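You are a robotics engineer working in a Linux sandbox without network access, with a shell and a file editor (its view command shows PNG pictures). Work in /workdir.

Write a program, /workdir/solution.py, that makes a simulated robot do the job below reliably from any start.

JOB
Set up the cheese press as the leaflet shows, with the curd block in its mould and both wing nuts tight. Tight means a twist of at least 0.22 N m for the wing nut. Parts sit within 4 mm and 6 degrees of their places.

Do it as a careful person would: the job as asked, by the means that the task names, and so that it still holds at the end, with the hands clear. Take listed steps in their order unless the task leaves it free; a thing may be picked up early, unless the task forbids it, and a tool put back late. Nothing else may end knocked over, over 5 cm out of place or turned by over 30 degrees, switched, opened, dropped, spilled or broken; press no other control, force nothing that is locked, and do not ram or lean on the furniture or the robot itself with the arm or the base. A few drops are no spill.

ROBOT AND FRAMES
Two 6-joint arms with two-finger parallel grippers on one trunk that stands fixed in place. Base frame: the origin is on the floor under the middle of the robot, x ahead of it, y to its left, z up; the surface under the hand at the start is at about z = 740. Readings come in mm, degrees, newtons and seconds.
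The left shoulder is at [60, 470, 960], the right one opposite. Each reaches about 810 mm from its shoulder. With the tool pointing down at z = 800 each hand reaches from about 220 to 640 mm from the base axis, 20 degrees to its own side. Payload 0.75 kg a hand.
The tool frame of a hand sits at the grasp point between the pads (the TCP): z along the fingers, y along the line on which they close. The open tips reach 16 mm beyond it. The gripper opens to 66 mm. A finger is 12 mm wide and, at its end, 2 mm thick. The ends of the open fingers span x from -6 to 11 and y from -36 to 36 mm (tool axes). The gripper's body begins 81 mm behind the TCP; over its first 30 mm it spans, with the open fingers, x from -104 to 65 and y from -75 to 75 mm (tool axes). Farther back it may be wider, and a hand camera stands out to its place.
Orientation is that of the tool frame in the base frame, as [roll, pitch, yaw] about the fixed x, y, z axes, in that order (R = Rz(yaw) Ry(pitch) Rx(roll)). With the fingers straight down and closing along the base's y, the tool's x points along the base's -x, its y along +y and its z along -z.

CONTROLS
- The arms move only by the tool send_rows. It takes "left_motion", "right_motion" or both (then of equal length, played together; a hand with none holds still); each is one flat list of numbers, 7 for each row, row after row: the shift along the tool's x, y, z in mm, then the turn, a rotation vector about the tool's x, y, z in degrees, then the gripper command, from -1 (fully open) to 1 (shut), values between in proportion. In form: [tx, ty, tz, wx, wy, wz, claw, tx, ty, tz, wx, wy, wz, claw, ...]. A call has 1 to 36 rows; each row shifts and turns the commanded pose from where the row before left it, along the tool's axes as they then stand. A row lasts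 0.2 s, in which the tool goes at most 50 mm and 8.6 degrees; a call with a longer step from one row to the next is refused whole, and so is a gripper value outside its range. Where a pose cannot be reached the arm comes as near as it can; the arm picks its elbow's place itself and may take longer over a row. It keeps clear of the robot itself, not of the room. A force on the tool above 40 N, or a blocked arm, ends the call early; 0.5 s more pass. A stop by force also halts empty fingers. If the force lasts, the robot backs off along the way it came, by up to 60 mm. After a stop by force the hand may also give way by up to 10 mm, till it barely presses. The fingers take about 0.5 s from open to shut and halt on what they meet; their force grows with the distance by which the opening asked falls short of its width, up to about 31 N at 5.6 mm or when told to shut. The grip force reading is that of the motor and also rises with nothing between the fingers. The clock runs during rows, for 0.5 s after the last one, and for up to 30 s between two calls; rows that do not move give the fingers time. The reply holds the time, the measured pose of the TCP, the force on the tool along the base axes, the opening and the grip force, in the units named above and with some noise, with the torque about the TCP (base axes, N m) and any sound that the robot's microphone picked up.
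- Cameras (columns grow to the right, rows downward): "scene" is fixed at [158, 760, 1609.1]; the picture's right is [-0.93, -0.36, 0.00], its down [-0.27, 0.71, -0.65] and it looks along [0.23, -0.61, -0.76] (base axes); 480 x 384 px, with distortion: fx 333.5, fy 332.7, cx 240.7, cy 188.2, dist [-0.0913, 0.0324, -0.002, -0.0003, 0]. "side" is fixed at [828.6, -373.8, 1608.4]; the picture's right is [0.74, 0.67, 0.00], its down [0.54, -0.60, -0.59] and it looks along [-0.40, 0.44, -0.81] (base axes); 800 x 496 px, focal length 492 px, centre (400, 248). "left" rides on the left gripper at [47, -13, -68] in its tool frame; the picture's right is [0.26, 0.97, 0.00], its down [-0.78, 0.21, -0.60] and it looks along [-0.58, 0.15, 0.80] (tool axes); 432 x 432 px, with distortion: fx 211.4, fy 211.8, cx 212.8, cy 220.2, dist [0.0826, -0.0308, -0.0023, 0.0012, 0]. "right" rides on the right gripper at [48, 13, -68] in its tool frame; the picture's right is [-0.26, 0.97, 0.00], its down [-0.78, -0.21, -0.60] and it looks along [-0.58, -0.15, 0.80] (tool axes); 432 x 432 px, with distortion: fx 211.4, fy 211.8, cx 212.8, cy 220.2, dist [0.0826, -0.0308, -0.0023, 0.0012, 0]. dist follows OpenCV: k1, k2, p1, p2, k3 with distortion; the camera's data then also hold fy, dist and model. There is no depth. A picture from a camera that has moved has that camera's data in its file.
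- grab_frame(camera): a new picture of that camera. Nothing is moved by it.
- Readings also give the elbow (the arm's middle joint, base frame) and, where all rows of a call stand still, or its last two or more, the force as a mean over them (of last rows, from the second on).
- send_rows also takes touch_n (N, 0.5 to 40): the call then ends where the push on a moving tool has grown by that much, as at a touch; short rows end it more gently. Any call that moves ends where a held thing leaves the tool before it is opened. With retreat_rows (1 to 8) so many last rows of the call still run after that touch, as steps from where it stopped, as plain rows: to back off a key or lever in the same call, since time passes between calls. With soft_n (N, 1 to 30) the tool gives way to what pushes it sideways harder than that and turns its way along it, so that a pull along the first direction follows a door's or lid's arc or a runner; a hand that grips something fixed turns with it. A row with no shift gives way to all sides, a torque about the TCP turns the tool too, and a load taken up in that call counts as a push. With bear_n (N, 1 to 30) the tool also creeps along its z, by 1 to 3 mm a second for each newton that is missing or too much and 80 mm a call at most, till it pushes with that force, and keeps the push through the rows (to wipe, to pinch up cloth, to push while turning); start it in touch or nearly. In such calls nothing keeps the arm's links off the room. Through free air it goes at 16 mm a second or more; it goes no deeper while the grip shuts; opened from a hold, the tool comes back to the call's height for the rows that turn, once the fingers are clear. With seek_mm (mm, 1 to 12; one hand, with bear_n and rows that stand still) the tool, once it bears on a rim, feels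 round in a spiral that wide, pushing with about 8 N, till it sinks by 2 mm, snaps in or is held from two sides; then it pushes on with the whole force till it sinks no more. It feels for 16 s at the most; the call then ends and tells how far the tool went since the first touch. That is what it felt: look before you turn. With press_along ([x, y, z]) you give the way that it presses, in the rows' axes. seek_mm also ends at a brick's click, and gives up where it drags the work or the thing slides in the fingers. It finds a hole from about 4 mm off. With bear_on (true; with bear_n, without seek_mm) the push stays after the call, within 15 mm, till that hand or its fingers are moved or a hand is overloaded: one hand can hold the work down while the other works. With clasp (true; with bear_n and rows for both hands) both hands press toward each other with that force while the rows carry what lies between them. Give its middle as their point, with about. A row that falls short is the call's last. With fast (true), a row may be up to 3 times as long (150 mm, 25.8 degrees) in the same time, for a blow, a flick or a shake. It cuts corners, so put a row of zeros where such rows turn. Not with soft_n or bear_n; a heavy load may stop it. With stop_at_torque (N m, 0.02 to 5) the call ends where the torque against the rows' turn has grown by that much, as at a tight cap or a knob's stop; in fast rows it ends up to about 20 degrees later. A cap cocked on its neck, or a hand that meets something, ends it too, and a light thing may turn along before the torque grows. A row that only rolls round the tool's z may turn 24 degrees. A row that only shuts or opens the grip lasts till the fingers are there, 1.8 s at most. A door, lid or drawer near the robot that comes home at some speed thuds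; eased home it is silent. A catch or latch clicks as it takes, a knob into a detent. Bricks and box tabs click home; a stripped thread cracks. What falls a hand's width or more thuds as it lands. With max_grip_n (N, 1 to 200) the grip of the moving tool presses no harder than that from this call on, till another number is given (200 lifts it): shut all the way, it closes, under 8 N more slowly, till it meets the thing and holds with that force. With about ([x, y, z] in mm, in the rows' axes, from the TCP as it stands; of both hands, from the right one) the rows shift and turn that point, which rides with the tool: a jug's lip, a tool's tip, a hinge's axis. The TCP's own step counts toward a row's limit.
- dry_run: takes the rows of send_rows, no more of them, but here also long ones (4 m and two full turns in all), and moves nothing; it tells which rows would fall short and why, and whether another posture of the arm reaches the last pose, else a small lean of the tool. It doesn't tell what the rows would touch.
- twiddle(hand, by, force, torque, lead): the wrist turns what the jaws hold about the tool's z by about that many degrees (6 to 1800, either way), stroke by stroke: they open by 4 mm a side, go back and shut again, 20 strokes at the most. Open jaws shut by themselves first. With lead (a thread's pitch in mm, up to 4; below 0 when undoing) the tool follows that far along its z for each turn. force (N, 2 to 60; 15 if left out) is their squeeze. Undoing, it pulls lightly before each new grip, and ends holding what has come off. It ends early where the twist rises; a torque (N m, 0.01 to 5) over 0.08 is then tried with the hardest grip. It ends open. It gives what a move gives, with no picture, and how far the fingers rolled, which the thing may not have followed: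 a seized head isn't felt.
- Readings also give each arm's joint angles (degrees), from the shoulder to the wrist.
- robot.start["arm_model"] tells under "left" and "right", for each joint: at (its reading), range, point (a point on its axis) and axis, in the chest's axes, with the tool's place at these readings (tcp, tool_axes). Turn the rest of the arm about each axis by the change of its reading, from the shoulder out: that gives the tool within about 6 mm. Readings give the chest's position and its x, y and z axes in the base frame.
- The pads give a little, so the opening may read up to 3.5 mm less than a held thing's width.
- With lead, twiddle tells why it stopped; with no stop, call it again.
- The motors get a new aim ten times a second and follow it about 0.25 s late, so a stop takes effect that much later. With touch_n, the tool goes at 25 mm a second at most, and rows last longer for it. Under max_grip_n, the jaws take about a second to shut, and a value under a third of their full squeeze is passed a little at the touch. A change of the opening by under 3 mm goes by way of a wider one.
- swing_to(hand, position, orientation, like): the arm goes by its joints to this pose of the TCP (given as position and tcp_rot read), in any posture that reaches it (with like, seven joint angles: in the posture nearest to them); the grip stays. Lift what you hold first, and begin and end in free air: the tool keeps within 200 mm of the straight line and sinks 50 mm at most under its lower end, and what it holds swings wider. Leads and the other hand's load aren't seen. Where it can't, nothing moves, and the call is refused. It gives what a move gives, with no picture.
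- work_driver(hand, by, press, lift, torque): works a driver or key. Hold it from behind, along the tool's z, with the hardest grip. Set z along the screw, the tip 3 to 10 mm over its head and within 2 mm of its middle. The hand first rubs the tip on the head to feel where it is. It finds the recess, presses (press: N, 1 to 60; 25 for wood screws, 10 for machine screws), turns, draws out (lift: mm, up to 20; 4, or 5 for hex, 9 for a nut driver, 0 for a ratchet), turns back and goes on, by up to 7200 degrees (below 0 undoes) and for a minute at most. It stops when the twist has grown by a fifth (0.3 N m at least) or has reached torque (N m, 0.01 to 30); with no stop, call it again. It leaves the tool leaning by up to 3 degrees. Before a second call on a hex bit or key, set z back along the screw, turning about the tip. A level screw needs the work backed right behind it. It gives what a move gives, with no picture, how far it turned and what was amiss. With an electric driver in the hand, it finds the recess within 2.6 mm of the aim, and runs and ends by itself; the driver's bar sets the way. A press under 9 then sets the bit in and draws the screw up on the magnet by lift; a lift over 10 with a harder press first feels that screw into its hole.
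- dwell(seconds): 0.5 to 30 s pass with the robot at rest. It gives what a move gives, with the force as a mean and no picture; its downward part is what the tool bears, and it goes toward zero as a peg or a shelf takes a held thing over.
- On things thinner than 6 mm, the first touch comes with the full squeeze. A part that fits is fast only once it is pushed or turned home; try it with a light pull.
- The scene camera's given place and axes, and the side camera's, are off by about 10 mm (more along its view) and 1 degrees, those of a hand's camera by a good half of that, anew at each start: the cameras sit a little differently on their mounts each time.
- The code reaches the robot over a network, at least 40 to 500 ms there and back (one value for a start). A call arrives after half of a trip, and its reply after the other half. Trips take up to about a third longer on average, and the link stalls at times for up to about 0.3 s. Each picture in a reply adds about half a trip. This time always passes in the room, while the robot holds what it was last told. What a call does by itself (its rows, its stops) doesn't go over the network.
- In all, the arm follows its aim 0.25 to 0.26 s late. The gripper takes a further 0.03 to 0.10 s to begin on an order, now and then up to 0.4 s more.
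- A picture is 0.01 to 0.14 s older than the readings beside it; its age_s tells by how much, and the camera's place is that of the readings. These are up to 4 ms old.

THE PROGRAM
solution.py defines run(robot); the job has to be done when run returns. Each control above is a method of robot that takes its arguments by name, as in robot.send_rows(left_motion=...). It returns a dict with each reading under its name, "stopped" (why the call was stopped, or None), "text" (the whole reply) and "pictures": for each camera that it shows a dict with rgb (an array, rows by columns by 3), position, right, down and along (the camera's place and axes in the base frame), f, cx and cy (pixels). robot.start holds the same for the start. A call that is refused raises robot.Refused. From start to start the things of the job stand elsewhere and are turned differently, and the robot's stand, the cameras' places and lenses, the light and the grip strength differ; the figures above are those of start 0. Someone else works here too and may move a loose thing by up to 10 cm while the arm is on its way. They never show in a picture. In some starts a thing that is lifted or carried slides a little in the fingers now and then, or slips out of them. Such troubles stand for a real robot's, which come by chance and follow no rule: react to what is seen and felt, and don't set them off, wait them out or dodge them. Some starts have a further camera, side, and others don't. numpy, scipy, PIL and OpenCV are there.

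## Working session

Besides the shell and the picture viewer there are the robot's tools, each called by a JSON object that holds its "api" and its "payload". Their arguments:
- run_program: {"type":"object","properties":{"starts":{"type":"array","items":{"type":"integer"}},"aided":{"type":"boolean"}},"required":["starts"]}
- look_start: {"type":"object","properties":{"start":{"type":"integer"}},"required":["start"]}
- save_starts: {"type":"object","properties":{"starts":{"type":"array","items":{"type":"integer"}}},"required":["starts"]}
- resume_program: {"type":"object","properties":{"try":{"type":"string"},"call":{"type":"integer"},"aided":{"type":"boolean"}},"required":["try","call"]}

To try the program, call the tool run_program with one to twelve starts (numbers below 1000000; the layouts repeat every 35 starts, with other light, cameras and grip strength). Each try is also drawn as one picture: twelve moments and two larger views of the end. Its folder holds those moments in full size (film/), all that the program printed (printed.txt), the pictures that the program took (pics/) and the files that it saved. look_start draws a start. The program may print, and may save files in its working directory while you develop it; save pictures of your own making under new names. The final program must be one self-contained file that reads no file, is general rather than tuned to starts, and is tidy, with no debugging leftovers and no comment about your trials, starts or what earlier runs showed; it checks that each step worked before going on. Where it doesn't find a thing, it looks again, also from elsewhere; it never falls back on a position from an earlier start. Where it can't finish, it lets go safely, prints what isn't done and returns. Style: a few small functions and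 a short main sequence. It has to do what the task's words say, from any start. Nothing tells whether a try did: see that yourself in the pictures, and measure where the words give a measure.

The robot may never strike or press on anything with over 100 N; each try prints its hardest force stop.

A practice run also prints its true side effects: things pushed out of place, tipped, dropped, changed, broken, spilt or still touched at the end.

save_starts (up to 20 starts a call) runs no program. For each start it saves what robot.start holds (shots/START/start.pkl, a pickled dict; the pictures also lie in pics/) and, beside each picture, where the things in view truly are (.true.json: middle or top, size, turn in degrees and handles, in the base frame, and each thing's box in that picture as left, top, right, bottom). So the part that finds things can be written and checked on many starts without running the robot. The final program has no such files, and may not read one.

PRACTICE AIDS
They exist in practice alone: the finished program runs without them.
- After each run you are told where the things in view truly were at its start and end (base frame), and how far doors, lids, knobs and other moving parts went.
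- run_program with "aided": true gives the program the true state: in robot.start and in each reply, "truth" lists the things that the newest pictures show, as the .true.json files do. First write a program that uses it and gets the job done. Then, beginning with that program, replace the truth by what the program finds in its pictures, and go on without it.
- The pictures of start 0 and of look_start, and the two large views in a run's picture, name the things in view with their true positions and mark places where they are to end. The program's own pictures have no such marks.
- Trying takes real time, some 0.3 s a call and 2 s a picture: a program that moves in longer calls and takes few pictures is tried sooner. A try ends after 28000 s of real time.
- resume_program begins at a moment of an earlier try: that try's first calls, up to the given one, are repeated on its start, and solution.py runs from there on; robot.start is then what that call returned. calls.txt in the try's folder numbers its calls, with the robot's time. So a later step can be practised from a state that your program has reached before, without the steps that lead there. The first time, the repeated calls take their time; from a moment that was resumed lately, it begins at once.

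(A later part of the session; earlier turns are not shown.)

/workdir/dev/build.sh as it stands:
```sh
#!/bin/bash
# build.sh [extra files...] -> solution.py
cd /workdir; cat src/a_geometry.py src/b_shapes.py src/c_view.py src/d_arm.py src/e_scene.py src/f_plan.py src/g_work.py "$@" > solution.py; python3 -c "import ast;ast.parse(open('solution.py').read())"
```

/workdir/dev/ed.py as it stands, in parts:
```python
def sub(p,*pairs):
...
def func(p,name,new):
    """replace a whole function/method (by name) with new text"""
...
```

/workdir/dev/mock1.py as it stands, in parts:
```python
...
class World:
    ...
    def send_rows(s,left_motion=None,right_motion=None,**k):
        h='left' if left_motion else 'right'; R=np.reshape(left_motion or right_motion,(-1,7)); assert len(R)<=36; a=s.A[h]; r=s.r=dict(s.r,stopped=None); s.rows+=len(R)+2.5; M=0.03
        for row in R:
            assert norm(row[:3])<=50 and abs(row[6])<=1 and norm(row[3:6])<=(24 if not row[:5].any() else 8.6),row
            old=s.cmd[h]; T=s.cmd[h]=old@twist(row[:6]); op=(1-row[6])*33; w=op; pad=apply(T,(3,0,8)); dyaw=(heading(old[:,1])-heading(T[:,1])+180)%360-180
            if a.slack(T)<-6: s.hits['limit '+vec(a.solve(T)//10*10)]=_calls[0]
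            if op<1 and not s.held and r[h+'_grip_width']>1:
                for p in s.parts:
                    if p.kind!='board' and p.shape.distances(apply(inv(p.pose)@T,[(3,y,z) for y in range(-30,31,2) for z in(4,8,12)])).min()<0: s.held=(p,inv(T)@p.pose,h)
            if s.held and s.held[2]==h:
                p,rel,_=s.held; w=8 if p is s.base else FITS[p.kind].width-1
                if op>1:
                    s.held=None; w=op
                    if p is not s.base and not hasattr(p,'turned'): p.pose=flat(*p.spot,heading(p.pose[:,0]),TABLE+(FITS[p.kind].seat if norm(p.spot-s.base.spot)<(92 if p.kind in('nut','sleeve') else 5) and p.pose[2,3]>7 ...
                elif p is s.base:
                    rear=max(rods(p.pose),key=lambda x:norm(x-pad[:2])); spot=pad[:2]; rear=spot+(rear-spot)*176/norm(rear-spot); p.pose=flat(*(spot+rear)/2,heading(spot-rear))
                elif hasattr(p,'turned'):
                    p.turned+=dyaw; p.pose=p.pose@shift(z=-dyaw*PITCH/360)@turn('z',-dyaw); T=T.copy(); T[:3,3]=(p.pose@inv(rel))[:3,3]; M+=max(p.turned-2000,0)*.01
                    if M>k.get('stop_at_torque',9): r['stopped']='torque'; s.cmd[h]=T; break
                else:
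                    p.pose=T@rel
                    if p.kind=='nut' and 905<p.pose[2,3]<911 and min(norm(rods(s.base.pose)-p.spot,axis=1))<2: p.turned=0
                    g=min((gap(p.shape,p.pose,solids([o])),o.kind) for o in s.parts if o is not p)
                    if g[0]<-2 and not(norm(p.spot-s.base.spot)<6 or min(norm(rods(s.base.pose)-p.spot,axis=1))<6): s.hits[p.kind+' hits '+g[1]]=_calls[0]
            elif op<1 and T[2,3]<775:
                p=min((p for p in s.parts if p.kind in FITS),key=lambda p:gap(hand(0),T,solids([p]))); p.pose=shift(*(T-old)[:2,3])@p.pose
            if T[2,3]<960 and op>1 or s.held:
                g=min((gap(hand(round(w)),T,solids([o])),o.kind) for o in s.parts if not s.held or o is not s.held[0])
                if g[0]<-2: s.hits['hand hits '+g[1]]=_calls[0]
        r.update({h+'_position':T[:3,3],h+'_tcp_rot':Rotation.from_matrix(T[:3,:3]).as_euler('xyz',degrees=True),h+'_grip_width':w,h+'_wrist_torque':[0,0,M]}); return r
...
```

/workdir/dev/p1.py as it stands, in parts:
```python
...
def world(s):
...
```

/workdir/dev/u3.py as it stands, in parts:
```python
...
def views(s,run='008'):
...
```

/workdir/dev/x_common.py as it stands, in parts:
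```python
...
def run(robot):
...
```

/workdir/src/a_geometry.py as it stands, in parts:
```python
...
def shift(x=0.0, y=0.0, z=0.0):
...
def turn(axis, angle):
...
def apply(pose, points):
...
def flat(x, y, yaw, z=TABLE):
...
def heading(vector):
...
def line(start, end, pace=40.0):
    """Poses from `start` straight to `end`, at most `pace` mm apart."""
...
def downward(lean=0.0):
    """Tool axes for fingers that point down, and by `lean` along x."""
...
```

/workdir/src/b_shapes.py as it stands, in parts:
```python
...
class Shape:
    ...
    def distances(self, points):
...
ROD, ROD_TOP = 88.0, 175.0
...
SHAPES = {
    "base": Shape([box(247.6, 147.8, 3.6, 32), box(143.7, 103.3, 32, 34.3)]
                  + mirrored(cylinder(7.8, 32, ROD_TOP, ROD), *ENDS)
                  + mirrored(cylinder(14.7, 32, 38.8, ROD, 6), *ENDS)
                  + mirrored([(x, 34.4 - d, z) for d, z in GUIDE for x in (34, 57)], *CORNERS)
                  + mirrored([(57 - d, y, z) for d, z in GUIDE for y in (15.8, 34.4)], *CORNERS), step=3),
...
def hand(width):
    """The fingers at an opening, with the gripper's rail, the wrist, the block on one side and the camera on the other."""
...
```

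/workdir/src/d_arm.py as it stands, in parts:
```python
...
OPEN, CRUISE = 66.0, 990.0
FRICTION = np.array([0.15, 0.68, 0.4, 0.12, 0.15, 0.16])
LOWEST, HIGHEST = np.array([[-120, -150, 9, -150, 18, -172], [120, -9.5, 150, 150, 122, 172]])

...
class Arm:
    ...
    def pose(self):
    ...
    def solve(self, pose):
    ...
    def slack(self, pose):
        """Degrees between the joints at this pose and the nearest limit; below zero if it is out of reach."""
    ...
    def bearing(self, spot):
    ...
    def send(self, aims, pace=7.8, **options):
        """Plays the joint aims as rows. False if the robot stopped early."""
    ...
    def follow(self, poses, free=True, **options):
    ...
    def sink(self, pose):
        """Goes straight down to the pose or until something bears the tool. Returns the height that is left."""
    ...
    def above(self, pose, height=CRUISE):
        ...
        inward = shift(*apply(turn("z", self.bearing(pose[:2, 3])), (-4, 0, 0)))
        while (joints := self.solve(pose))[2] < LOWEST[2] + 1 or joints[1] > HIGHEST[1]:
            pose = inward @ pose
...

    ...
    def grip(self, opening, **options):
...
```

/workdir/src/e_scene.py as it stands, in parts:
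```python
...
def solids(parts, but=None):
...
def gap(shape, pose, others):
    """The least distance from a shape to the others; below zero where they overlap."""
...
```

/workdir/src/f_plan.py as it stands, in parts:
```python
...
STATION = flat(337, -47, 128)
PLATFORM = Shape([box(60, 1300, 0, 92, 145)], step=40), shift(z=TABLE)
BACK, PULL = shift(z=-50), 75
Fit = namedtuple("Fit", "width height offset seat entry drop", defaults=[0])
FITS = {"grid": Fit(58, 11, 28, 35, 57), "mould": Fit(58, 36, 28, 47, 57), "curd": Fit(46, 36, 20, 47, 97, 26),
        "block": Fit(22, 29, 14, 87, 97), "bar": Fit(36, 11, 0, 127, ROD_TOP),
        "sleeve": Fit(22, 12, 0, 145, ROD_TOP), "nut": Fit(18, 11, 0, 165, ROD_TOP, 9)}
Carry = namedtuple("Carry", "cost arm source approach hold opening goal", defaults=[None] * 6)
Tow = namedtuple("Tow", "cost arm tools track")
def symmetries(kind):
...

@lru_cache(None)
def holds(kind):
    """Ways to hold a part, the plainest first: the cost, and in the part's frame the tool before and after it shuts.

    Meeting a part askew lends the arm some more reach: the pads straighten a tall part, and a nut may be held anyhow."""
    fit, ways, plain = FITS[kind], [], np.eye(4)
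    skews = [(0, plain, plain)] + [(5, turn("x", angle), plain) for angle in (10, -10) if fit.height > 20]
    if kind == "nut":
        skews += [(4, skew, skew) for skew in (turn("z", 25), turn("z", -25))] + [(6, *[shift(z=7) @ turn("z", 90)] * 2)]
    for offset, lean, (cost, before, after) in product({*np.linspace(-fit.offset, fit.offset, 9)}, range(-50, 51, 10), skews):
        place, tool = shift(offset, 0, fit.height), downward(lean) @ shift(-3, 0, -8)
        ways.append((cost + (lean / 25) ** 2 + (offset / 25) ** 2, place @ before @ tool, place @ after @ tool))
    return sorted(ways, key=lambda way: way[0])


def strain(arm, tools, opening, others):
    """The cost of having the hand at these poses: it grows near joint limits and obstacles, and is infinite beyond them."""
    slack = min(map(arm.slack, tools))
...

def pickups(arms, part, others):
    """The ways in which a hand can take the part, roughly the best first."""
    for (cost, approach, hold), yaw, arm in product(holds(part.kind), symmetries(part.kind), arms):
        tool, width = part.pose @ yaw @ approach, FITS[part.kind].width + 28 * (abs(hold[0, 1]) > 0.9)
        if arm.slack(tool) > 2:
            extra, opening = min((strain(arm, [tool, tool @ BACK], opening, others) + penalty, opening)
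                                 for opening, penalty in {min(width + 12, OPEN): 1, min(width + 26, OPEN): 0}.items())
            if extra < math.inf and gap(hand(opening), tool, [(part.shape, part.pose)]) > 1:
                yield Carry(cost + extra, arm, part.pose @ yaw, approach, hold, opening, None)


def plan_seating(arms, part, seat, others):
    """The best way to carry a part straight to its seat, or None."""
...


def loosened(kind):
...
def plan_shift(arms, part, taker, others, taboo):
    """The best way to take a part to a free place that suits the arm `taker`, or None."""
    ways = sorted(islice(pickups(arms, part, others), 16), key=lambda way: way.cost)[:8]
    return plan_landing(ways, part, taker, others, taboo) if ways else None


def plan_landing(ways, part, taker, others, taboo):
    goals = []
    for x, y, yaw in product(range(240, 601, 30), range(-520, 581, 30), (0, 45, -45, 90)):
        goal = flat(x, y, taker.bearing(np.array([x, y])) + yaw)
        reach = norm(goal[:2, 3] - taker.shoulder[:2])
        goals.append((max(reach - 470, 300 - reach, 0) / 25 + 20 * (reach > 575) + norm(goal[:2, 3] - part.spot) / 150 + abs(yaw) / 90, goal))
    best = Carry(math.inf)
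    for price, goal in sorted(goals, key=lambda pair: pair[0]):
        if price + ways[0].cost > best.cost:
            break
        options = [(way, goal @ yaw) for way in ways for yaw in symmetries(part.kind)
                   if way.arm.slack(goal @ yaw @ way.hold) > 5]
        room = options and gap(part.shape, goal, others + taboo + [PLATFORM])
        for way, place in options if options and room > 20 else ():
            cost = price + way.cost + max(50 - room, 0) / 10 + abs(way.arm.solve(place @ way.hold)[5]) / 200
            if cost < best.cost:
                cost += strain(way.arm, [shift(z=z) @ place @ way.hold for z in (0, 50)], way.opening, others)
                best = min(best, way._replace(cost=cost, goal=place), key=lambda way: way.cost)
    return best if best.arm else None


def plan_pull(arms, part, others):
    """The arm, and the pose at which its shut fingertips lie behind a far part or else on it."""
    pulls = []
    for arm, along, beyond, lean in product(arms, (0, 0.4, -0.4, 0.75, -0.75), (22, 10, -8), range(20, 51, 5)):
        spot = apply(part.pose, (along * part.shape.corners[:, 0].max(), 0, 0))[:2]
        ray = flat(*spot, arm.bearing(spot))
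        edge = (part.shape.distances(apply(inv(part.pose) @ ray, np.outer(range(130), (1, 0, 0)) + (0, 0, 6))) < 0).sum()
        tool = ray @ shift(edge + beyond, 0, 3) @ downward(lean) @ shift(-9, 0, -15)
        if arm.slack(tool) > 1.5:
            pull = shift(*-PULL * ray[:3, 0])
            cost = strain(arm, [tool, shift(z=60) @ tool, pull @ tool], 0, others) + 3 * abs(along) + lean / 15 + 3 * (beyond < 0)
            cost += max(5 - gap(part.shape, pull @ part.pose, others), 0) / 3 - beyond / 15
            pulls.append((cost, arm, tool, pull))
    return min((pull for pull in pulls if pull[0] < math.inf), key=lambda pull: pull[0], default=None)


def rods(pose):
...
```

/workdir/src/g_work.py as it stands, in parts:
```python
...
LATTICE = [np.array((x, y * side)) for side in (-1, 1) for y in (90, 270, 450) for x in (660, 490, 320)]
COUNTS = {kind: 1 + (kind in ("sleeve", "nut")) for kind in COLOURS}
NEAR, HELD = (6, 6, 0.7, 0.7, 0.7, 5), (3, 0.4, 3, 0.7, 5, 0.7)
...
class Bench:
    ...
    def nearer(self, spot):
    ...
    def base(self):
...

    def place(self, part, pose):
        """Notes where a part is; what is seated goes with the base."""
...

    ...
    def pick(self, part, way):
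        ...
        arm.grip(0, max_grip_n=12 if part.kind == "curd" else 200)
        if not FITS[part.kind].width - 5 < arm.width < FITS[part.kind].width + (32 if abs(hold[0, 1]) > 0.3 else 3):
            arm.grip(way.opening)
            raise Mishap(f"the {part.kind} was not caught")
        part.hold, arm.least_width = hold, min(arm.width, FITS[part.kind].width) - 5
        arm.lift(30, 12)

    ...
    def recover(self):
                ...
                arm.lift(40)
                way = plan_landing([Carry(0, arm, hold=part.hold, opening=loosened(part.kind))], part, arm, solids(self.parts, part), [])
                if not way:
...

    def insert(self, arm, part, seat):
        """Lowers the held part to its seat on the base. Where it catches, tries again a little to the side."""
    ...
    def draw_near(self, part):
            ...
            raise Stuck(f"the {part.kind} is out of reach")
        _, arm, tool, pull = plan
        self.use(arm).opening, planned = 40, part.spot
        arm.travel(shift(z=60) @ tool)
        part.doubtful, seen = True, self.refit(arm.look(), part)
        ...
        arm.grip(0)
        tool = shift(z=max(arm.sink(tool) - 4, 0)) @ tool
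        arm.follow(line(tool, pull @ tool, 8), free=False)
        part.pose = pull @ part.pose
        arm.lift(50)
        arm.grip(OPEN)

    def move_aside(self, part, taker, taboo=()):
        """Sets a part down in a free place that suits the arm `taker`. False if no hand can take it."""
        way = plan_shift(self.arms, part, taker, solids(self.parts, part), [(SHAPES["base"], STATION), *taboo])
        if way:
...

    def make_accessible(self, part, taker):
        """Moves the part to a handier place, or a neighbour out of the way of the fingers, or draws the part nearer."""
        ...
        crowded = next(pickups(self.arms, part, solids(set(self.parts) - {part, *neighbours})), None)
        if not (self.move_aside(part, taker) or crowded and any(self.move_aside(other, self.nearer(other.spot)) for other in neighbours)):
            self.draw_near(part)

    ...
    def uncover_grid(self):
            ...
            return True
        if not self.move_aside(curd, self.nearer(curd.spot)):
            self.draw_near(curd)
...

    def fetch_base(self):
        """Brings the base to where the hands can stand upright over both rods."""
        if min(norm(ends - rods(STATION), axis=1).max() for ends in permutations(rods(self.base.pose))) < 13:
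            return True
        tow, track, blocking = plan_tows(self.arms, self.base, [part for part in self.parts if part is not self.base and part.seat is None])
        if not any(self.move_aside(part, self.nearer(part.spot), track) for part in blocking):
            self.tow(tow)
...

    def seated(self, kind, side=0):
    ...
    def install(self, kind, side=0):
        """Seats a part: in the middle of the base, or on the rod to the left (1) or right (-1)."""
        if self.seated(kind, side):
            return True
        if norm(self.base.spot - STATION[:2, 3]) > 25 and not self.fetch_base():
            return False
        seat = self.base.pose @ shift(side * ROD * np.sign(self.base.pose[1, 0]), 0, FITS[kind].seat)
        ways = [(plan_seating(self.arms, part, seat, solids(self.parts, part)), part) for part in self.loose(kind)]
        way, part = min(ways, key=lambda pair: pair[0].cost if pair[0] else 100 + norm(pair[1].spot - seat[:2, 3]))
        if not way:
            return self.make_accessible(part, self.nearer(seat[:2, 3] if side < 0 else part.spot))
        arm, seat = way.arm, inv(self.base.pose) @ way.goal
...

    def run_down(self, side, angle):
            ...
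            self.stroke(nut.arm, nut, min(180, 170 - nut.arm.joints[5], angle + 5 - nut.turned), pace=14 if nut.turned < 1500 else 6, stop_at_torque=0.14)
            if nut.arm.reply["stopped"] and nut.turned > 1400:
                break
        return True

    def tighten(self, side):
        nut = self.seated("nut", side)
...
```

```bash
cd /workdir && cat > /tmp/p.py <<'EOF'
import sys; sys.path.insert(0,'dev')
from ed import *
sub('d_arm.py','[[-120, -150, 9, -150, 18, -172], [120, -9.5, 150, 150, 122, 172]]','[[-120, -150, 9, -150, 11, -172], [120, -8, 150, 150, 122, 172]]',
'while (joints := self.solve(pose))[2] < LOWEST[2] + 1 or joints[1] > HIGHEST[1]:','while (joints := self.solve(pose))[2] < LOWEST[2] + 1 or joints[1] > HIGHEST[1] - 1:')
func('f_plan.py','holds','''
@lru_cache(None)
def holds(kind):
    """Ways to hold a part, the plainest first: the cost, the width, and in the part's frame the tool before and after it shuts.

    Meeting a part askew lends the arm more reach. The pads straighten a tall part; a nut can also be had by its wings."""
    fit, ways = FITS[kind], []
    grips = [(0, fit.width, np.eye(4), np.eye(4))]
    grips += [(5, fit.width, turn("x", angle), np.eye(4)) for angle in (10, -10) if fit.height > 20]
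    if kind == "nut":
        grips += [(4, fit.width, *[turn("z", angle)] * 2) for angle in (25, -25)] + [(6, 46, *[shift(z=7) @ turn("z", 90)] * 2)]
        grips += [(7, 4.4, shift(-18, 0, 6) @ turn("z", angle), shift(-18, 0, 6)) for angle in (0, 30, -30)]
    for offset, lean, (cost, width, before, after) in product({*np.linspace(-fit.offset, fit.offset, 9)}, LEANS, grips):
        place, tool = shift(offset, 0, fit.height), downward(lean) @ shift(-3, 0, -8)
        ways.append((cost + (lean / 25) ** 2 + (offset / 25) ** 2, width, place @ before @ tool, place @ after @ tool))
    return sorted(ways, key=lambda way: way[0])
''')
func('f_plan.py','pickups','''
def pickups(arms, part, others):
    """The ways in which a hand can take the part, roughly the best first."""
    for (cost, width, approach, hold), yaw, arm in product(holds(part.kind), symmetries(part.kind), arms):
        tool = part.pose @ yaw @ approach
        if arm.slack(tool) > 1.5:
            extra, opening = min((strain(arm, [tool, tool @ BACK], opening, others) + penalty, opening)
                                 for opening, penalty in {min(width + 12, OPEN): 1, min(width + 26, OPEN): 0}.items())
            if extra < math.inf and gap(hand(opening), tool, [(part.shape, part.pose)]) > 1:
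                yield Carry(cost + extra, arm, part.pose @ yaw, approach, hold, width, opening)
''')
func('f_plan.py','plan_seating','''
def seating(arm, kind, hold, seat, others):
    """The cost of setting a part on its seat in this hold, and the way round in which it is least."""
    fit, options = FITS[kind], [(math.inf, None)]
    if kind != "nut" or hold[2, 2] < -0.999:
        for goal in [seat @ yaw for yaw in symmetries("sleeve" if kind == "nut" else kind)]:
            tools = [shift(z=z) @ goal @ hold for z in (fit.drop + 5, fit.entry - fit.seat + 40)]
            cost = abs(arm.solve(tools[0])[5] + 130 * (kind == "nut")) / 150
            if cost < min(option[0] for option in options):
                options.append((cost + strain(arm, tools, loosened(kind), others), goal))
    return min(options, key=lambda option: option[0])


def plan_seating(arms, part, seat, others):
    """The best way to carry a part straight to its seat, or None."""
    best = Carry(math.inf)
    for pickup in pickups(arms, part, others):
        if pickup.cost > best.cost + 2:
            break
        cost, goal = seating(pickup.arm, part.kind, pickup.hold, seat, others)
        if pickup.cost + cost < best.cost and pickup.width == FITS[part.kind].width:
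            best = pickup._replace(cost=pickup.cost + cost, goal=goal)
    return best if best.arm else None


def plan_taker(arms, part, seat, others):
    """The arm that had best seat a part, once the part lies handy for it."""
    return min(arms, key=lambda arm: norm(arm.shoulder[:2] - part.spot) / 25 + min(
        cost + seating(arm, part.kind, hold, seat, others)[0] for cost, *_, hold in holds(part.kind)[:24]))
''')
sub('f_plan.py','"cost arm source approach hold opening goal", defaults=[None] * 6','"cost arm source approach hold width opening goal", defaults=[None] * 7',
'BACK, PULL = shift(z=-50), 75','BACK, PULL = shift(z=-50), 75\nLEANS = (*range(-40, 41, 10), 45, 50)','(0, 0.4, -0.4, 0.75, -0.75), (22, 10, -8)','(0, 0.4, -0.4, 0.8, -0.8), (22, 10, -8)')
sub('g_work.py','self.nearer(seat[:2, 3] if side < 0 else part.spot))','plan_taker(self.arms, part, seat, solids(self.parts, part)))',
'''        if not FITS[part.kind].width - 5 < arm.width < FITS[part.kind].width + (32 if abs(hold[0, 1]) > 0.3 else 3):''','''        least = max(min(way.width, FITS[part.kind].width) - 5, 1.5)
        if not least < arm.width < way.width + 3:''','hold, min(arm.width, FITS[part.kind].width) - 5','hold, least',
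'''            if nut.arm.reply["stopped"] and nut.turned > 1400:
                break
        return True
''','''            if nut.arm.reply["stopped"] and nut.turned > 1400:
                break
        nut.arm.grip(OPEN)
        return True
''')
sub('dev/mock1.py',"w=8 if p is s.base else FITS[p.kind].width-1","w=8 if p is s.base else FITS[p.kind].width-1 if p.kind!='nut' or abs(rel[:3,3]@rel[:3,0])<12 else 4")
EOF
python3 /tmp/p.py; dev/build.sh; cat > dev/mm.sh <<'EOF'
#!/bin/bash
# mm.sh starts... : mock on two cores, compact output
cd /workdir; a=(); b=(); i=0; for s in "$@"; do if ((i++%2)); then b+=($s); else a+=($s); fi; done
timeout 570 python3 dev/mock1.py ${a[@]} > /tmp/m0.txt 2>&1 & : > /tmp/m1.txt; [ -n "$b" ] && timeout 570 python3 dev/mock1.py ${b[@]} > /tmp/m1.txt 2>&1; wait
cat /tmp/m0.txt /tmp/m1.txt | uniq | sed 's/The press is set up./ok/; s/Not done.*//; s/Trying again/T/' | paste -sd' ' | sed 's/} /}\n/g; s/\.0//g' | tr -s ' ' | sort -n | cut -c1-170
EOF
chmod +x dev/mm.sh; dev/mm.sh 0 3 23 10 18 19 26 29 12 16
```

```text
0 Gave up: [ -0. -0. -0. 0. 0. -20. -1.]. calls 441 sim 644 cpu 20 picks 11 tows 2 pulls 0 {'limit [-70 -50 50 -10 80 170]': 439, 'limit [-80 -30 0 0 110 -130]': 439, 'li
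3 Gave up: it went wrong too often. calls 442 sim 484 cpu 25 picks 20 tows 2 pulls 0 {}
10 Gave up: [ 0. 0. 0. 0. -0. -20. -1.]. calls 455 sim 631 cpu 14 picks 10 tows 2 pulls 2 {'limit [60 -30 0 0 110 -90]': 453, 'limit [70 -30 0 -10 110 -90]': 453, 'limit 
12 Gave up: [ 0. -0. -0. -0. -0. -20. -1.]. calls 457 sim 643 cpu 18 picks 11 tows 2 pulls 1 {'limit [60 -30 0 0 110 -90]': 455, 'limit [70 -30 0 0 110 -90]': 455, 'limit
16 Gave up: [ 0. 0. 0. -0. 0. -20. -1.]. calls 496 sim 693 cpu 23 picks 13 tows 2 pulls 1 {'curd hits grid': 33, 'limit [-70 -50 50 -10 80 170]': 494, 'limit [-80 -30 0 -
18 Gave up: [ 0. -0. 0. -0. -0. -20. -1.]. calls 460 sim 646 cpu 19 picks 10 tows 2 pulls 2 {'limit [60 -30 0 0 110 -90]': 458, 'limit [70 -30 0 0 110 -90]': 458, 'limit 
19 Gave up: the bar is out of reach. calls 225 sim 271 cpu 8 picks 7 tows 2 pulls 1 {}
23 Gave up: [ 0. -0. 0. 0. -0. -20. -1.]. calls 428 sim 599 cpu 15 picks 11 tows 1 pulls 1 {'bar hits sleeve': 202, 'limit [60 -30 0 -10 110 -80]': 426, 'limit [70 -30 0 
26 Gave up: [ -0. -0. 0. -0. -0. -20. -1.]. calls 492 sim 690 cpu 25 picks 13 tows 2 pulls 1 {'curd hits board': 145, 'limit [-70 -50 50 -10 80 170]': 490, 'limit [-80 -3
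29 Gave up: [ 0. -0. 0. -0. -0. -20. -1.]. calls 460 sim 658 cpu 18 picks 12 tows 2 pulls 0 {'hand hits nut': 374, 'limit [60 -30 0 0 110 -90]': 458, 'limit [70 -30 0 0 1
```

```bash
cd /workdir && cat > /tmp/p.py <<'EOF'
import sys; sys.path.insert(0,'dev')
from ed import *
func('d_arm.py','roll','''
    def roll(self, angle, **options):
        """Turns the last joint alone, and returns the angle that it made."""
        before, step = self.joints[5], np.eye(6)[5] * angle
        self.goal = self.goal + step
        self.send([self.aim + step], **options)
        return self.joints[5] - before
''')
EOF
python3 /tmp/p.py; dev/build.sh; cat > dev/c3.py <<'EOF'
import sys; sys.path.insert(0,'dev')
from p1 import *
A,P=world(3); base=[p for p in P if p.kind=='base'][0]; base.pose=flat(337,-46,130); seat=base.pose@shift(0,0,35)
for a in A:
    for c,w,ap,h in holds('grid')[:24:3]:
        g=[(round(min(a.slack(shift(z=z)@seat@y@h) for z in(5,62))),round(min(gap(hand(66),shift(z=z)@seat@y@h,solids([base])) for z in(5,62)))) for y in symmetries('grid')]
        print(a.side,'%.0f %.0f'%(h[0,3],np.degrees(np.arcsin(h[0,2]))),g,end='; ')
    print()
A,P=world(19); bar=[p for p in P if p.kind=='bar'][0]; a=A[1]
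for along in(.8,-.8):
  for lean in(40,45,50):
    spot=apply(bar.pose,(along*110,0,0))[:2]; ray=flat(*spot,a.bearing(spot)); t=ray@shift(19-8,0,3)@downward(lean)@shift(-9,0,-15); print(along,lean,round(norm(spot-a.shoulder[:2])),a.solve(t),a.solve(shift(z=60)@t))
EOF
OMP_NUM_THREADS=1 python3 dev/c3.py
```

```text
left 3 0 [(4, -16), (9, -16)]; left 4 -10 [(5, -19), (-9, -19)]; left 9 10 [(-9, -8), (18, -8)]; left 17 0 [(4, -19), (-9, -19)]; left 16 10 [(-9, -12), (16, -12)]; left 6 -20 [(9, -13), (-9, -13)]; left 24 0 [(4, -19), (-9, -19)]; left -1 -20 [(8, -13), (-9, -13)]; 
right 3 0 [(29, -16), (29, -16)]; right 4 -10 [(26, -19), (30, -19)]; right 9 10 [(30, -8), (27, -8)]; right 17 0 [(28, -19), (30, -19)]; right 16 10 [(30, -12), (28, -12)]; right 6 -20 [(23, -13), (30, -13)]; right 24 0 [(28, -19), (30, -19)]; right -1 -20 [(23, -13), (30, -13)]; 
0.8 40 763 [18.18  4.18  0.   -0.   45.82 -0.  ] [18.18 -1.17  0.   -0.   51.17 -0.  ]
0.8 45 763 [18.18  5.37  0.    0.   39.63 -0.  ] [18.18 -0.09  0.    0.   45.09 -0.  ]
0.8 50 763 [18.18  6.7   0.   -0.   33.3   0.  ] [18.18  1.14  0.   -0.   38.86  0.  ]
-0.8 40 695 [ 31.   -12.94  35.57   0.    27.37  -0.  ] [ 31.   -19.44  36.65   0.    32.8   -0.  ]
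-0.8 45 695 [ 31.   -15.26  42.98  -0.    17.29   0.  ] [ 31.   -22.15  44.55  -0.    22.6    0.  ]
-0.8 50 695 [ 31.   -16.53  48.61  -0.     7.93   0.  ] [ 31.   -23.8   50.69  -0.    13.11   0.  ]
```

```bash
cd /workdir && cat > dev/c3.py <<'EOF'
import sys; sys.path.insert(0,'dev')
from p1 import *
A,P=world(3); base=[p for p in P if p.kind=='base'][0]; base.pose=flat(337,-46,130)
for kind in('grid','mould'):
  seat=base.pose@shift(0,0,FITS[kind].seat); f=FITS[kind]
  print(kind)
  for lean in range(-30,41,5):
    o=[]
    for off in range(-35,36,7):
        h=shift(off,0,f.height)@downward(lean)@shift(-3,0,-8)
        o.append('%3.0f'%min(gap(hand(66),shift(z=z)@seat@h,solids([base])) for z in(5,f.entry-f.seat+40)))
    print('%3d'%lean,*o,'|',[round(min(a.slack(shift(z=z)@seat@y@shift(0,0,f.height)@downward(lean)@shift(-3,0,-8)) for z in(5,62))) for a in A for y in symmetries(kind)])
EOF
OMP_NUM_THREADS=1 python3 dev/c3.py
```

```text
grid
-30 -19 -18 -15 -18 -24 -30 -33 -33 -30 -26 -22 | [14, -9, 18, 29]
-25 -19 -18 -18 -15 -12 -17 -24 -29 -29 -26 -23 | [12, -9, 21, 30]
-20 -18 -19 -19 -19 -13 -13 -11 -18 -24 -25 -23 | [9, -9, 23, 30]
-15 -14 -17 -19 -18 -19 -15 -14  -9 -12 -19 -20 | [7, -9, 25, 31]
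-10  -8 -13 -16 -20 -19 -19 -17 -15 -11  -7 -14 | [5, -9, 26, 30]
 -5  -2  -6 -11 -18 -18 -19 -20 -16 -14 -12  -8 | [4, -9, 28, 30]
  0  -7  -2  -4  -8 -15 -16 -16 -19 -19 -18 -14 | [4, 9, 29, 29]
  5 -10  -7  -2   1  -6 -13 -18 -19 -19 -17 -15 | [-9, 15, 30, 28]
 10  -8 -10  -8  -2   1  -1  -8 -12 -13 -14 -14 | [-9, 19, 30, 27]
 15 -19 -13  -8  -8  -4   2   3  -4  -5  -7  -9 | [-9, 23, 31, 25]
 20 -23 -23 -18 -12  -9  -3   3   7   3  -1  -2 | [-9, 26, 31, 23]
 25 -23 -26 -27 -24 -18 -11  -5   2   7  -0  -2 | [-9, 23, 30, 21]
 30 -23 -26 -30 -31 -30 -24 -18 -12  -6  -1  -2 | [-9, 15, 30, 19]
 35 -17 -23 -28 -33 -35 -35 -31 -26 -20 -14  -9 | [-9, 8, 29, 16]
 40 -14 -15 -19 -24 -28 -33 -35 -35 -34 -29 -23 | [-11, 2, 27, 14]
mould
-30 -20 -18 -14 -11  -6  -7  -7 -11 -14 -14 -14 | [14, -9, 22, 33]
-25 -19 -19 -19 -15  -9  -4  -2  -5 -10 -11 -14 | [10, -9, 24, 34]
-20 -16 -20 -19 -15 -10  -5   1   0  -6 -12 -14 | [8, -9, 26, 34]
-15 -15 -16 -15 -13  -9  -4   0   5   2  -4 -11 | [6, -9, 28, 34]
-10  -3  -7  -7  -6  -5  -3   1   5  10   4  -3 | [5, -9, 30, 34]
 -5   1   2   2   2   3   3   4   6  10  12   5 | [4, -9, 31, 33]
  0  -8  -3   3   8  11  11  11  11  11  11  13 | [4, 2, 32, 33]
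  5 -10  -8  -3   1   7  12  17  17  17  17  17 | [-9, 17, 33, 32]
 10  -7  -7  -7  -2   1   6  11  17  22  22  22 | [-9, 22, 34, 30]
 15  -5  -9 -10  -7  -3   2   7  13  18  22  23 | [-9, 26, 34, 29]
 20  -6  -6 -10 -10  -6  -3   3   9  15  19  22 | [-9, 29, 34, 27]
 25 -13  -8  -7 -10 -10  -4  -1   4  10  15  21 | [-9, 28, 34, 25]
 30 -14 -11  -7  -7 -10 -10  -5   0   6  11  18 | [-9, 20, 34, 22]
 35 -14 -14 -13  -8  -8 -10 -10  -5   1   7  13 | [-10, 12, 33, 20]
 40 -14 -14 -14 -13  -8 -13 -16 -16 -10  -5   0 | [-14, 5, 32, 17]
```

```bash
cd /workdir && cat > /tmp/p.py <<'EOF'
import sys; sys.path.insert(0,'dev')
from ed import *
func('f_plan.py','plan_taker','''
def plan_taker(arms, part, base, side):
    """The arm that had best seat a part, and its hold."""
    seat, ways = seat_on(base, part.kind, side), []
    for arm, (cost, *_, hold) in product(arms, holds(part.kind)):
        cost += norm(arm.shoulder[:2] - part.spot) / 25
        if cost < min((way.cost for way in ways), default=math.inf):
            ways.append(Carry(cost + seating(arm, part.kind, hold, seat, [(SHAPES["base"], base)])[0], arm, hold=hold))
    return min(ways, key=lambda way: way.cost)
''')
func('f_plan.py','plan_landing','''
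def plan_landing(ways, part, taker, others, taboo):
    goals, shoulder = [], taker.arm.shoulder[:2]
    for x, y, yaw in product(range(240, 601, 30), range(-520, 581, 30), (0, 45, -45, 90)):
        goal = flat(x, y, heading((x, y) - shoulder) + yaw)
        goals.append((max(abs(norm((x, y) - shoulder) - 400) - 80, 0) / 25 + norm((x, y) - part.spot) / 150 + abs(yaw) / 90, goal))
    best = Carry(math.inf)
    for price, goal in sorted(goals, key=lambda pair: pair[0]):
        if price + ways[0].cost > best.cost:
            break
        places = [goal @ yaw for yaw in symmetries(part.kind)]
        options = [(way, place) for way in ways for place in places if way.arm.slack(place @ way.hold) > 5]
        if not options or (room := gap(part.shape, goal, others + taboo + [PLATFORM])) < 20:
            continue
        price += max(50 - room, 0) / 10 + min(strain(taker.arm, [max((place @ taker.hold for place in places), key=taker.arm.slack)], 50, others), 15)
        for way, place in options:
            cost = price + way.cost + abs(way.arm.solve(place @ way.hold)[5]) / 200
            if cost < best.cost:
                cost += strain(way.arm, [shift(z=z) @ place @ way.hold for z in (0, 50)], way.opening, others)
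                best = min(best, way._replace(cost=cost, goal=place), key=lambda way: way.cost)
    return best if best.arm else None
''')
func('f_plan.py','plan_pull','''
def plan_pull(arms, part, others):
    """The arm, and the poses between which its shut fingertips draw a far part nearer, from behind it or else from on top."""
    pulls = []
    for arm, along, beyond, lean in product(arms, (0, 0.4, -0.4, 0.8, -0.8), (22, 10, -8), range(20, 51, 5)):
        spot = apply(part.pose, (along * part.shape.corners[:, 0].max(), 0, 0))[:2]
        ray = flat(*spot, arm.bearing(spot))
        edge = (part.shape.distances(apply(inv(part.pose) @ ray, np.outer(range(130), (1, 0, 0)) + (0, 0, 6))) < 0).sum()
        start, end = [ray @ shift(edge + beyond - PULL * k, 0, 3) @ downward(lean - 12 * k) @ shift(-9, 0, -15) for k in (0, 1)]
        if arm.slack(start) > 1.5:
            drawn = shift(*-PULL * ray[:3, 0]) @ part.pose
            cost = strain(arm, [start, shift(z=60) @ start, end], 0, others) + 3 * abs(along) + lean / 15 + 3 * (beyond < 0) - beyond / 15
            pulls.append((cost + max(5 - gap(part.shape, drawn, others), 0) / 3, arm, start, end))
    return min((pull for pull in pulls if pull[0] < math.inf), key=lambda pull: pull[0], default=None)
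''')
sub('f_plan.py','Fit(58, 11, 28, 35, 57)','Fit(58, 11, 28, 35, 57, 10)','(fit.drop + 5, fit.entry','(max(fit.drop, 5), fit.entry','LEANS = (*range(-40, 41, 10), 45, 50)','LEANS = (-40, -30, -20, -10, 0, 10, 15, 20, 30, 40, 45, 50)',
'def seating(','''def seat_on(base, kind, side):
    """Where a part belongs: in the middle of the base, or on the rod to the robot's left (side 1) or right (-1)."""
    return base @ shift((FITS[kind].width < 30 and kind != "block") * side * ROD * np.sign(base[1, 0]), 0, FITS[kind].seat)


def seating(''','(FITS[kind].width < 30 and kind != "block")','(kind in ("sleeve", "nut"))','that suits the arm `taker`','that suits its taker')
sub('g_work.py','_, arm, tool, pull = plan','_, arm, start, end = plan','shift(z=60) @ tool)','shift(z=60) @ start)','''        tool = shift(z=max(arm.sink(tool) - 4, 0)) @ tool
        arm.follow(line(tool, pull @ tool, 8), free=False)
        part.pose = pull @ part.pose
''','''        level = shift(z=max(arm.sink(start) - 4, 0))
        arm.follow(line(level @ start, level @ end, 8), free=False)
        part.pose = shift(*(end - start)[:2, 3] * 0.6) @ part.pose
''','''        seat = self.base.pose @ shift(side * ROD * np.sign(self.base.pose[1, 0]), 0, FITS[kind].seat)
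''','''        seat = seat_on(self.base.pose, kind, side)
''','plan_taker(self.arms, part, seat, solids(self.parts, part)))','side)','self.move_aside(curd, self.nearer(curd.spot))','self.move_aside(curd)',
'self.move_aside(part, self.nearer(part.spot), track)','self.move_aside(part, taboo=track)','self.move_aside(other, self.nearer(other.spot)) for other in neighbours','map(self.move_aside, neighbours)',
'make_accessible(self, part, taker)','make_accessible(self, part, side)','(self.move_aside(part, taker) or','(self.move_aside(part, side) or',
'''    def move_aside(self, part, taker, taboo=()):
        """Sets a part down in a free place that suits the arm `taker`. False if no hand can take it."""
''','''    def move_aside(self, part, side=1, taboo=()):
        """Sets a part down in a free place from where it can be seated. False if no hand can take it."""
        taker = plan_taker(self.arms, part, self.base.pose if self.is_stationed(25) else STATION, side)
''','''        if min(norm(ends - rods(STATION), axis=1).max() for ends in permutations(rods(self.base.pose))) < 13:
''','''        if self.is_stationed(13):
''','if norm(self.base.spot - STATION[:2, 3]) > 25 and','if not self.is_stationed(25) and','''    def place(self''','''    def is_stationed(self, tolerance):
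        return min(norm(ends - rods(STATION), axis=1).max() for ends in permutations(rods(self.base.pose))) < tolerance

    def place(self''',
'''                way = plan_landing([Carry(0, arm, hold=part.hold, opening=loosened(part.kind))], part, arm, solids(self.parts, part), [])''',
'''                held = Carry(0, arm, hold=part.hold, opening=loosened(part.kind))
                way = plan_landing([held], part, held, solids(self.parts, part), [])''',
'''        """Seats a part: in the middle of the base, or on the rod to the left (1) or right (-1)."""
''','')
EOF
python3 /tmp/p.py; dev/build.sh; dev/mm.sh $(seq 0 34)
```

```text
0 ok calls 489 sim 690 cpu 23 picks 11 tows 2 pulls 0 {}
1 ok calls 500 sim 665 cpu 32 picks 12 tows 2 pulls 0 {'curd hits board': 182}
2 ok calls 503 sim 696 cpu 24 picks 12 tows 2 pulls 0 {}
3 ok calls 522 sim 727 cpu 24 picks 13 tows 2 pulls 0 {}
4 ok calls 486 sim 663 cpu 16 picks 10 tows 2 pulls 1 {}
5 ok calls 525 sim 723 cpu 18 picks 13 tows 2 pulls 0 {}
6 ok calls 481 sim 654 cpu 16 picks 11 tows 2 pulls 0 {}
7 ok calls 566 sim 744 cpu 23 picks 13 tows 2 pulls 2 {'curd hits grid': 33}
8 ok calls 466 sim 631 cpu 17 picks 10 tows 2 pulls 0 {'limit [30 -40 20 -10 130 0]': 335}
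9 ok calls 488 sim 670 cpu 19 picks 11 tows 2 pulls 0 {}
10 ok calls 506 sim 678 cpu 16 picks 10 tows 2 pulls 2 {}
11 ok calls 468 sim 657 cpu 21 picks 10 tows 2 pulls 0 {'curd hits board': 144}
12 ok calls 506 sim 690 cpu 19 picks 11 tows 2 pulls 1 {}
13 ok calls 523 sim 726 cpu 17 picks 13 tows 2 pulls 0 {'hand hits nut': 390}
14 ok calls 486 sim 676 cpu 16 picks 11 tows 2 pulls 0 {}
15 ok calls 484 sim 671 cpu 15 picks 11 tows 2 pulls 0 {}
16 ok calls 546 sim 746 cpu 22 picks 13 tows 2 pulls 1 {'curd hits grid': 33}
17 ok calls 544 sim 727 cpu 12 picks 13 tows 2 pulls 1 {'curd hits grid': 33}
18 ok calls 510 sim 685 cpu 14 picks 10 tows 2 pulls 2 {}
19 ok calls 567 sim 776 cpu 15 picks 13 tows 2 pulls 2 {'bar hits nut': 272, 'hand hits nut': 432}
20 ok calls 524 sim 707 cpu 13 picks 13 tows 2 pulls 0 {}
21 ok calls 504 sim 695 cpu 15 picks 12 tows 2 pulls 0 {}
22 ok calls 487 sim 675 cpu 14 picks 11 tows 2 pulls 0 {'limit [10 -30 10 0 130 -10]': 45, 'limit [10 -30 10 0 120 0]': 45, 'curd hits board': 165}
23 ok calls 477 sim 647 cpu 17 picks 11 tows 1 pulls 1 {'bar hits sleeve': 203}
24 ok calls 519 sim 706 cpu 27 picks 13 tows 2 pulls 0 {}
25 ok calls 484 sim 656 cpu 15 picks 11 tows 2 pulls 0 {}
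26 ok calls 543 sim 740 cpu 25 picks 13 tows 2 pulls 1 {'curd hits board': 144}
27 ok calls 524 sim 703 cpu 16 picks 12 tows 2 pulls 1 {'bar hits nut': 230}
28 ok calls 501 sim 686 cpu 22 picks 12 tows 2 pulls 0 {}
29 ok calls 506 sim 704 cpu 16 picks 12 tows 2 pulls 0 {'hand hits nut': 373}
30 ok calls 506 sim 697 cpu 22 picks 11 tows 2 pulls 1 {'curd hits board': 144, 'bar hits nut': 211}
31 ok calls 524 sim 702 cpu 16 picks 12 tows 2 pulls 1 {}
32 ok calls 466 sim 645 cpu 20 picks 10 tows 2 pulls 0 {}
33 ok calls 486 sim 668 cpu 16 picks 10 tows 2 pulls 1 {}
34 ok calls 521 sim 707 cpu 26 picks 13 tows 2 pulls 0 {}
```

```bash
cd /workdir && cat > /tmp/p.py <<'EOF'
import sys; sys.path.insert(0,'dev')
from ed import *
sub('d_arm.py','or joints[1] > HIGHEST[1] - 1:','or (joints > HIGHEST - 1)[[1, 4]].any():')
EOF
python3 /tmp/p.py; dev/build.sh; dev/mm.sh 8 22; dev/build.sh dev/x_common.py
```

```text
8 ok calls 466 sim 632 cpu 19 picks 10 tows 2 pulls 0 {}
22 ok calls 487 sim 676 cpu 16 picks 11 tows 2 pulls 0 {'curd hits board': 165}
```

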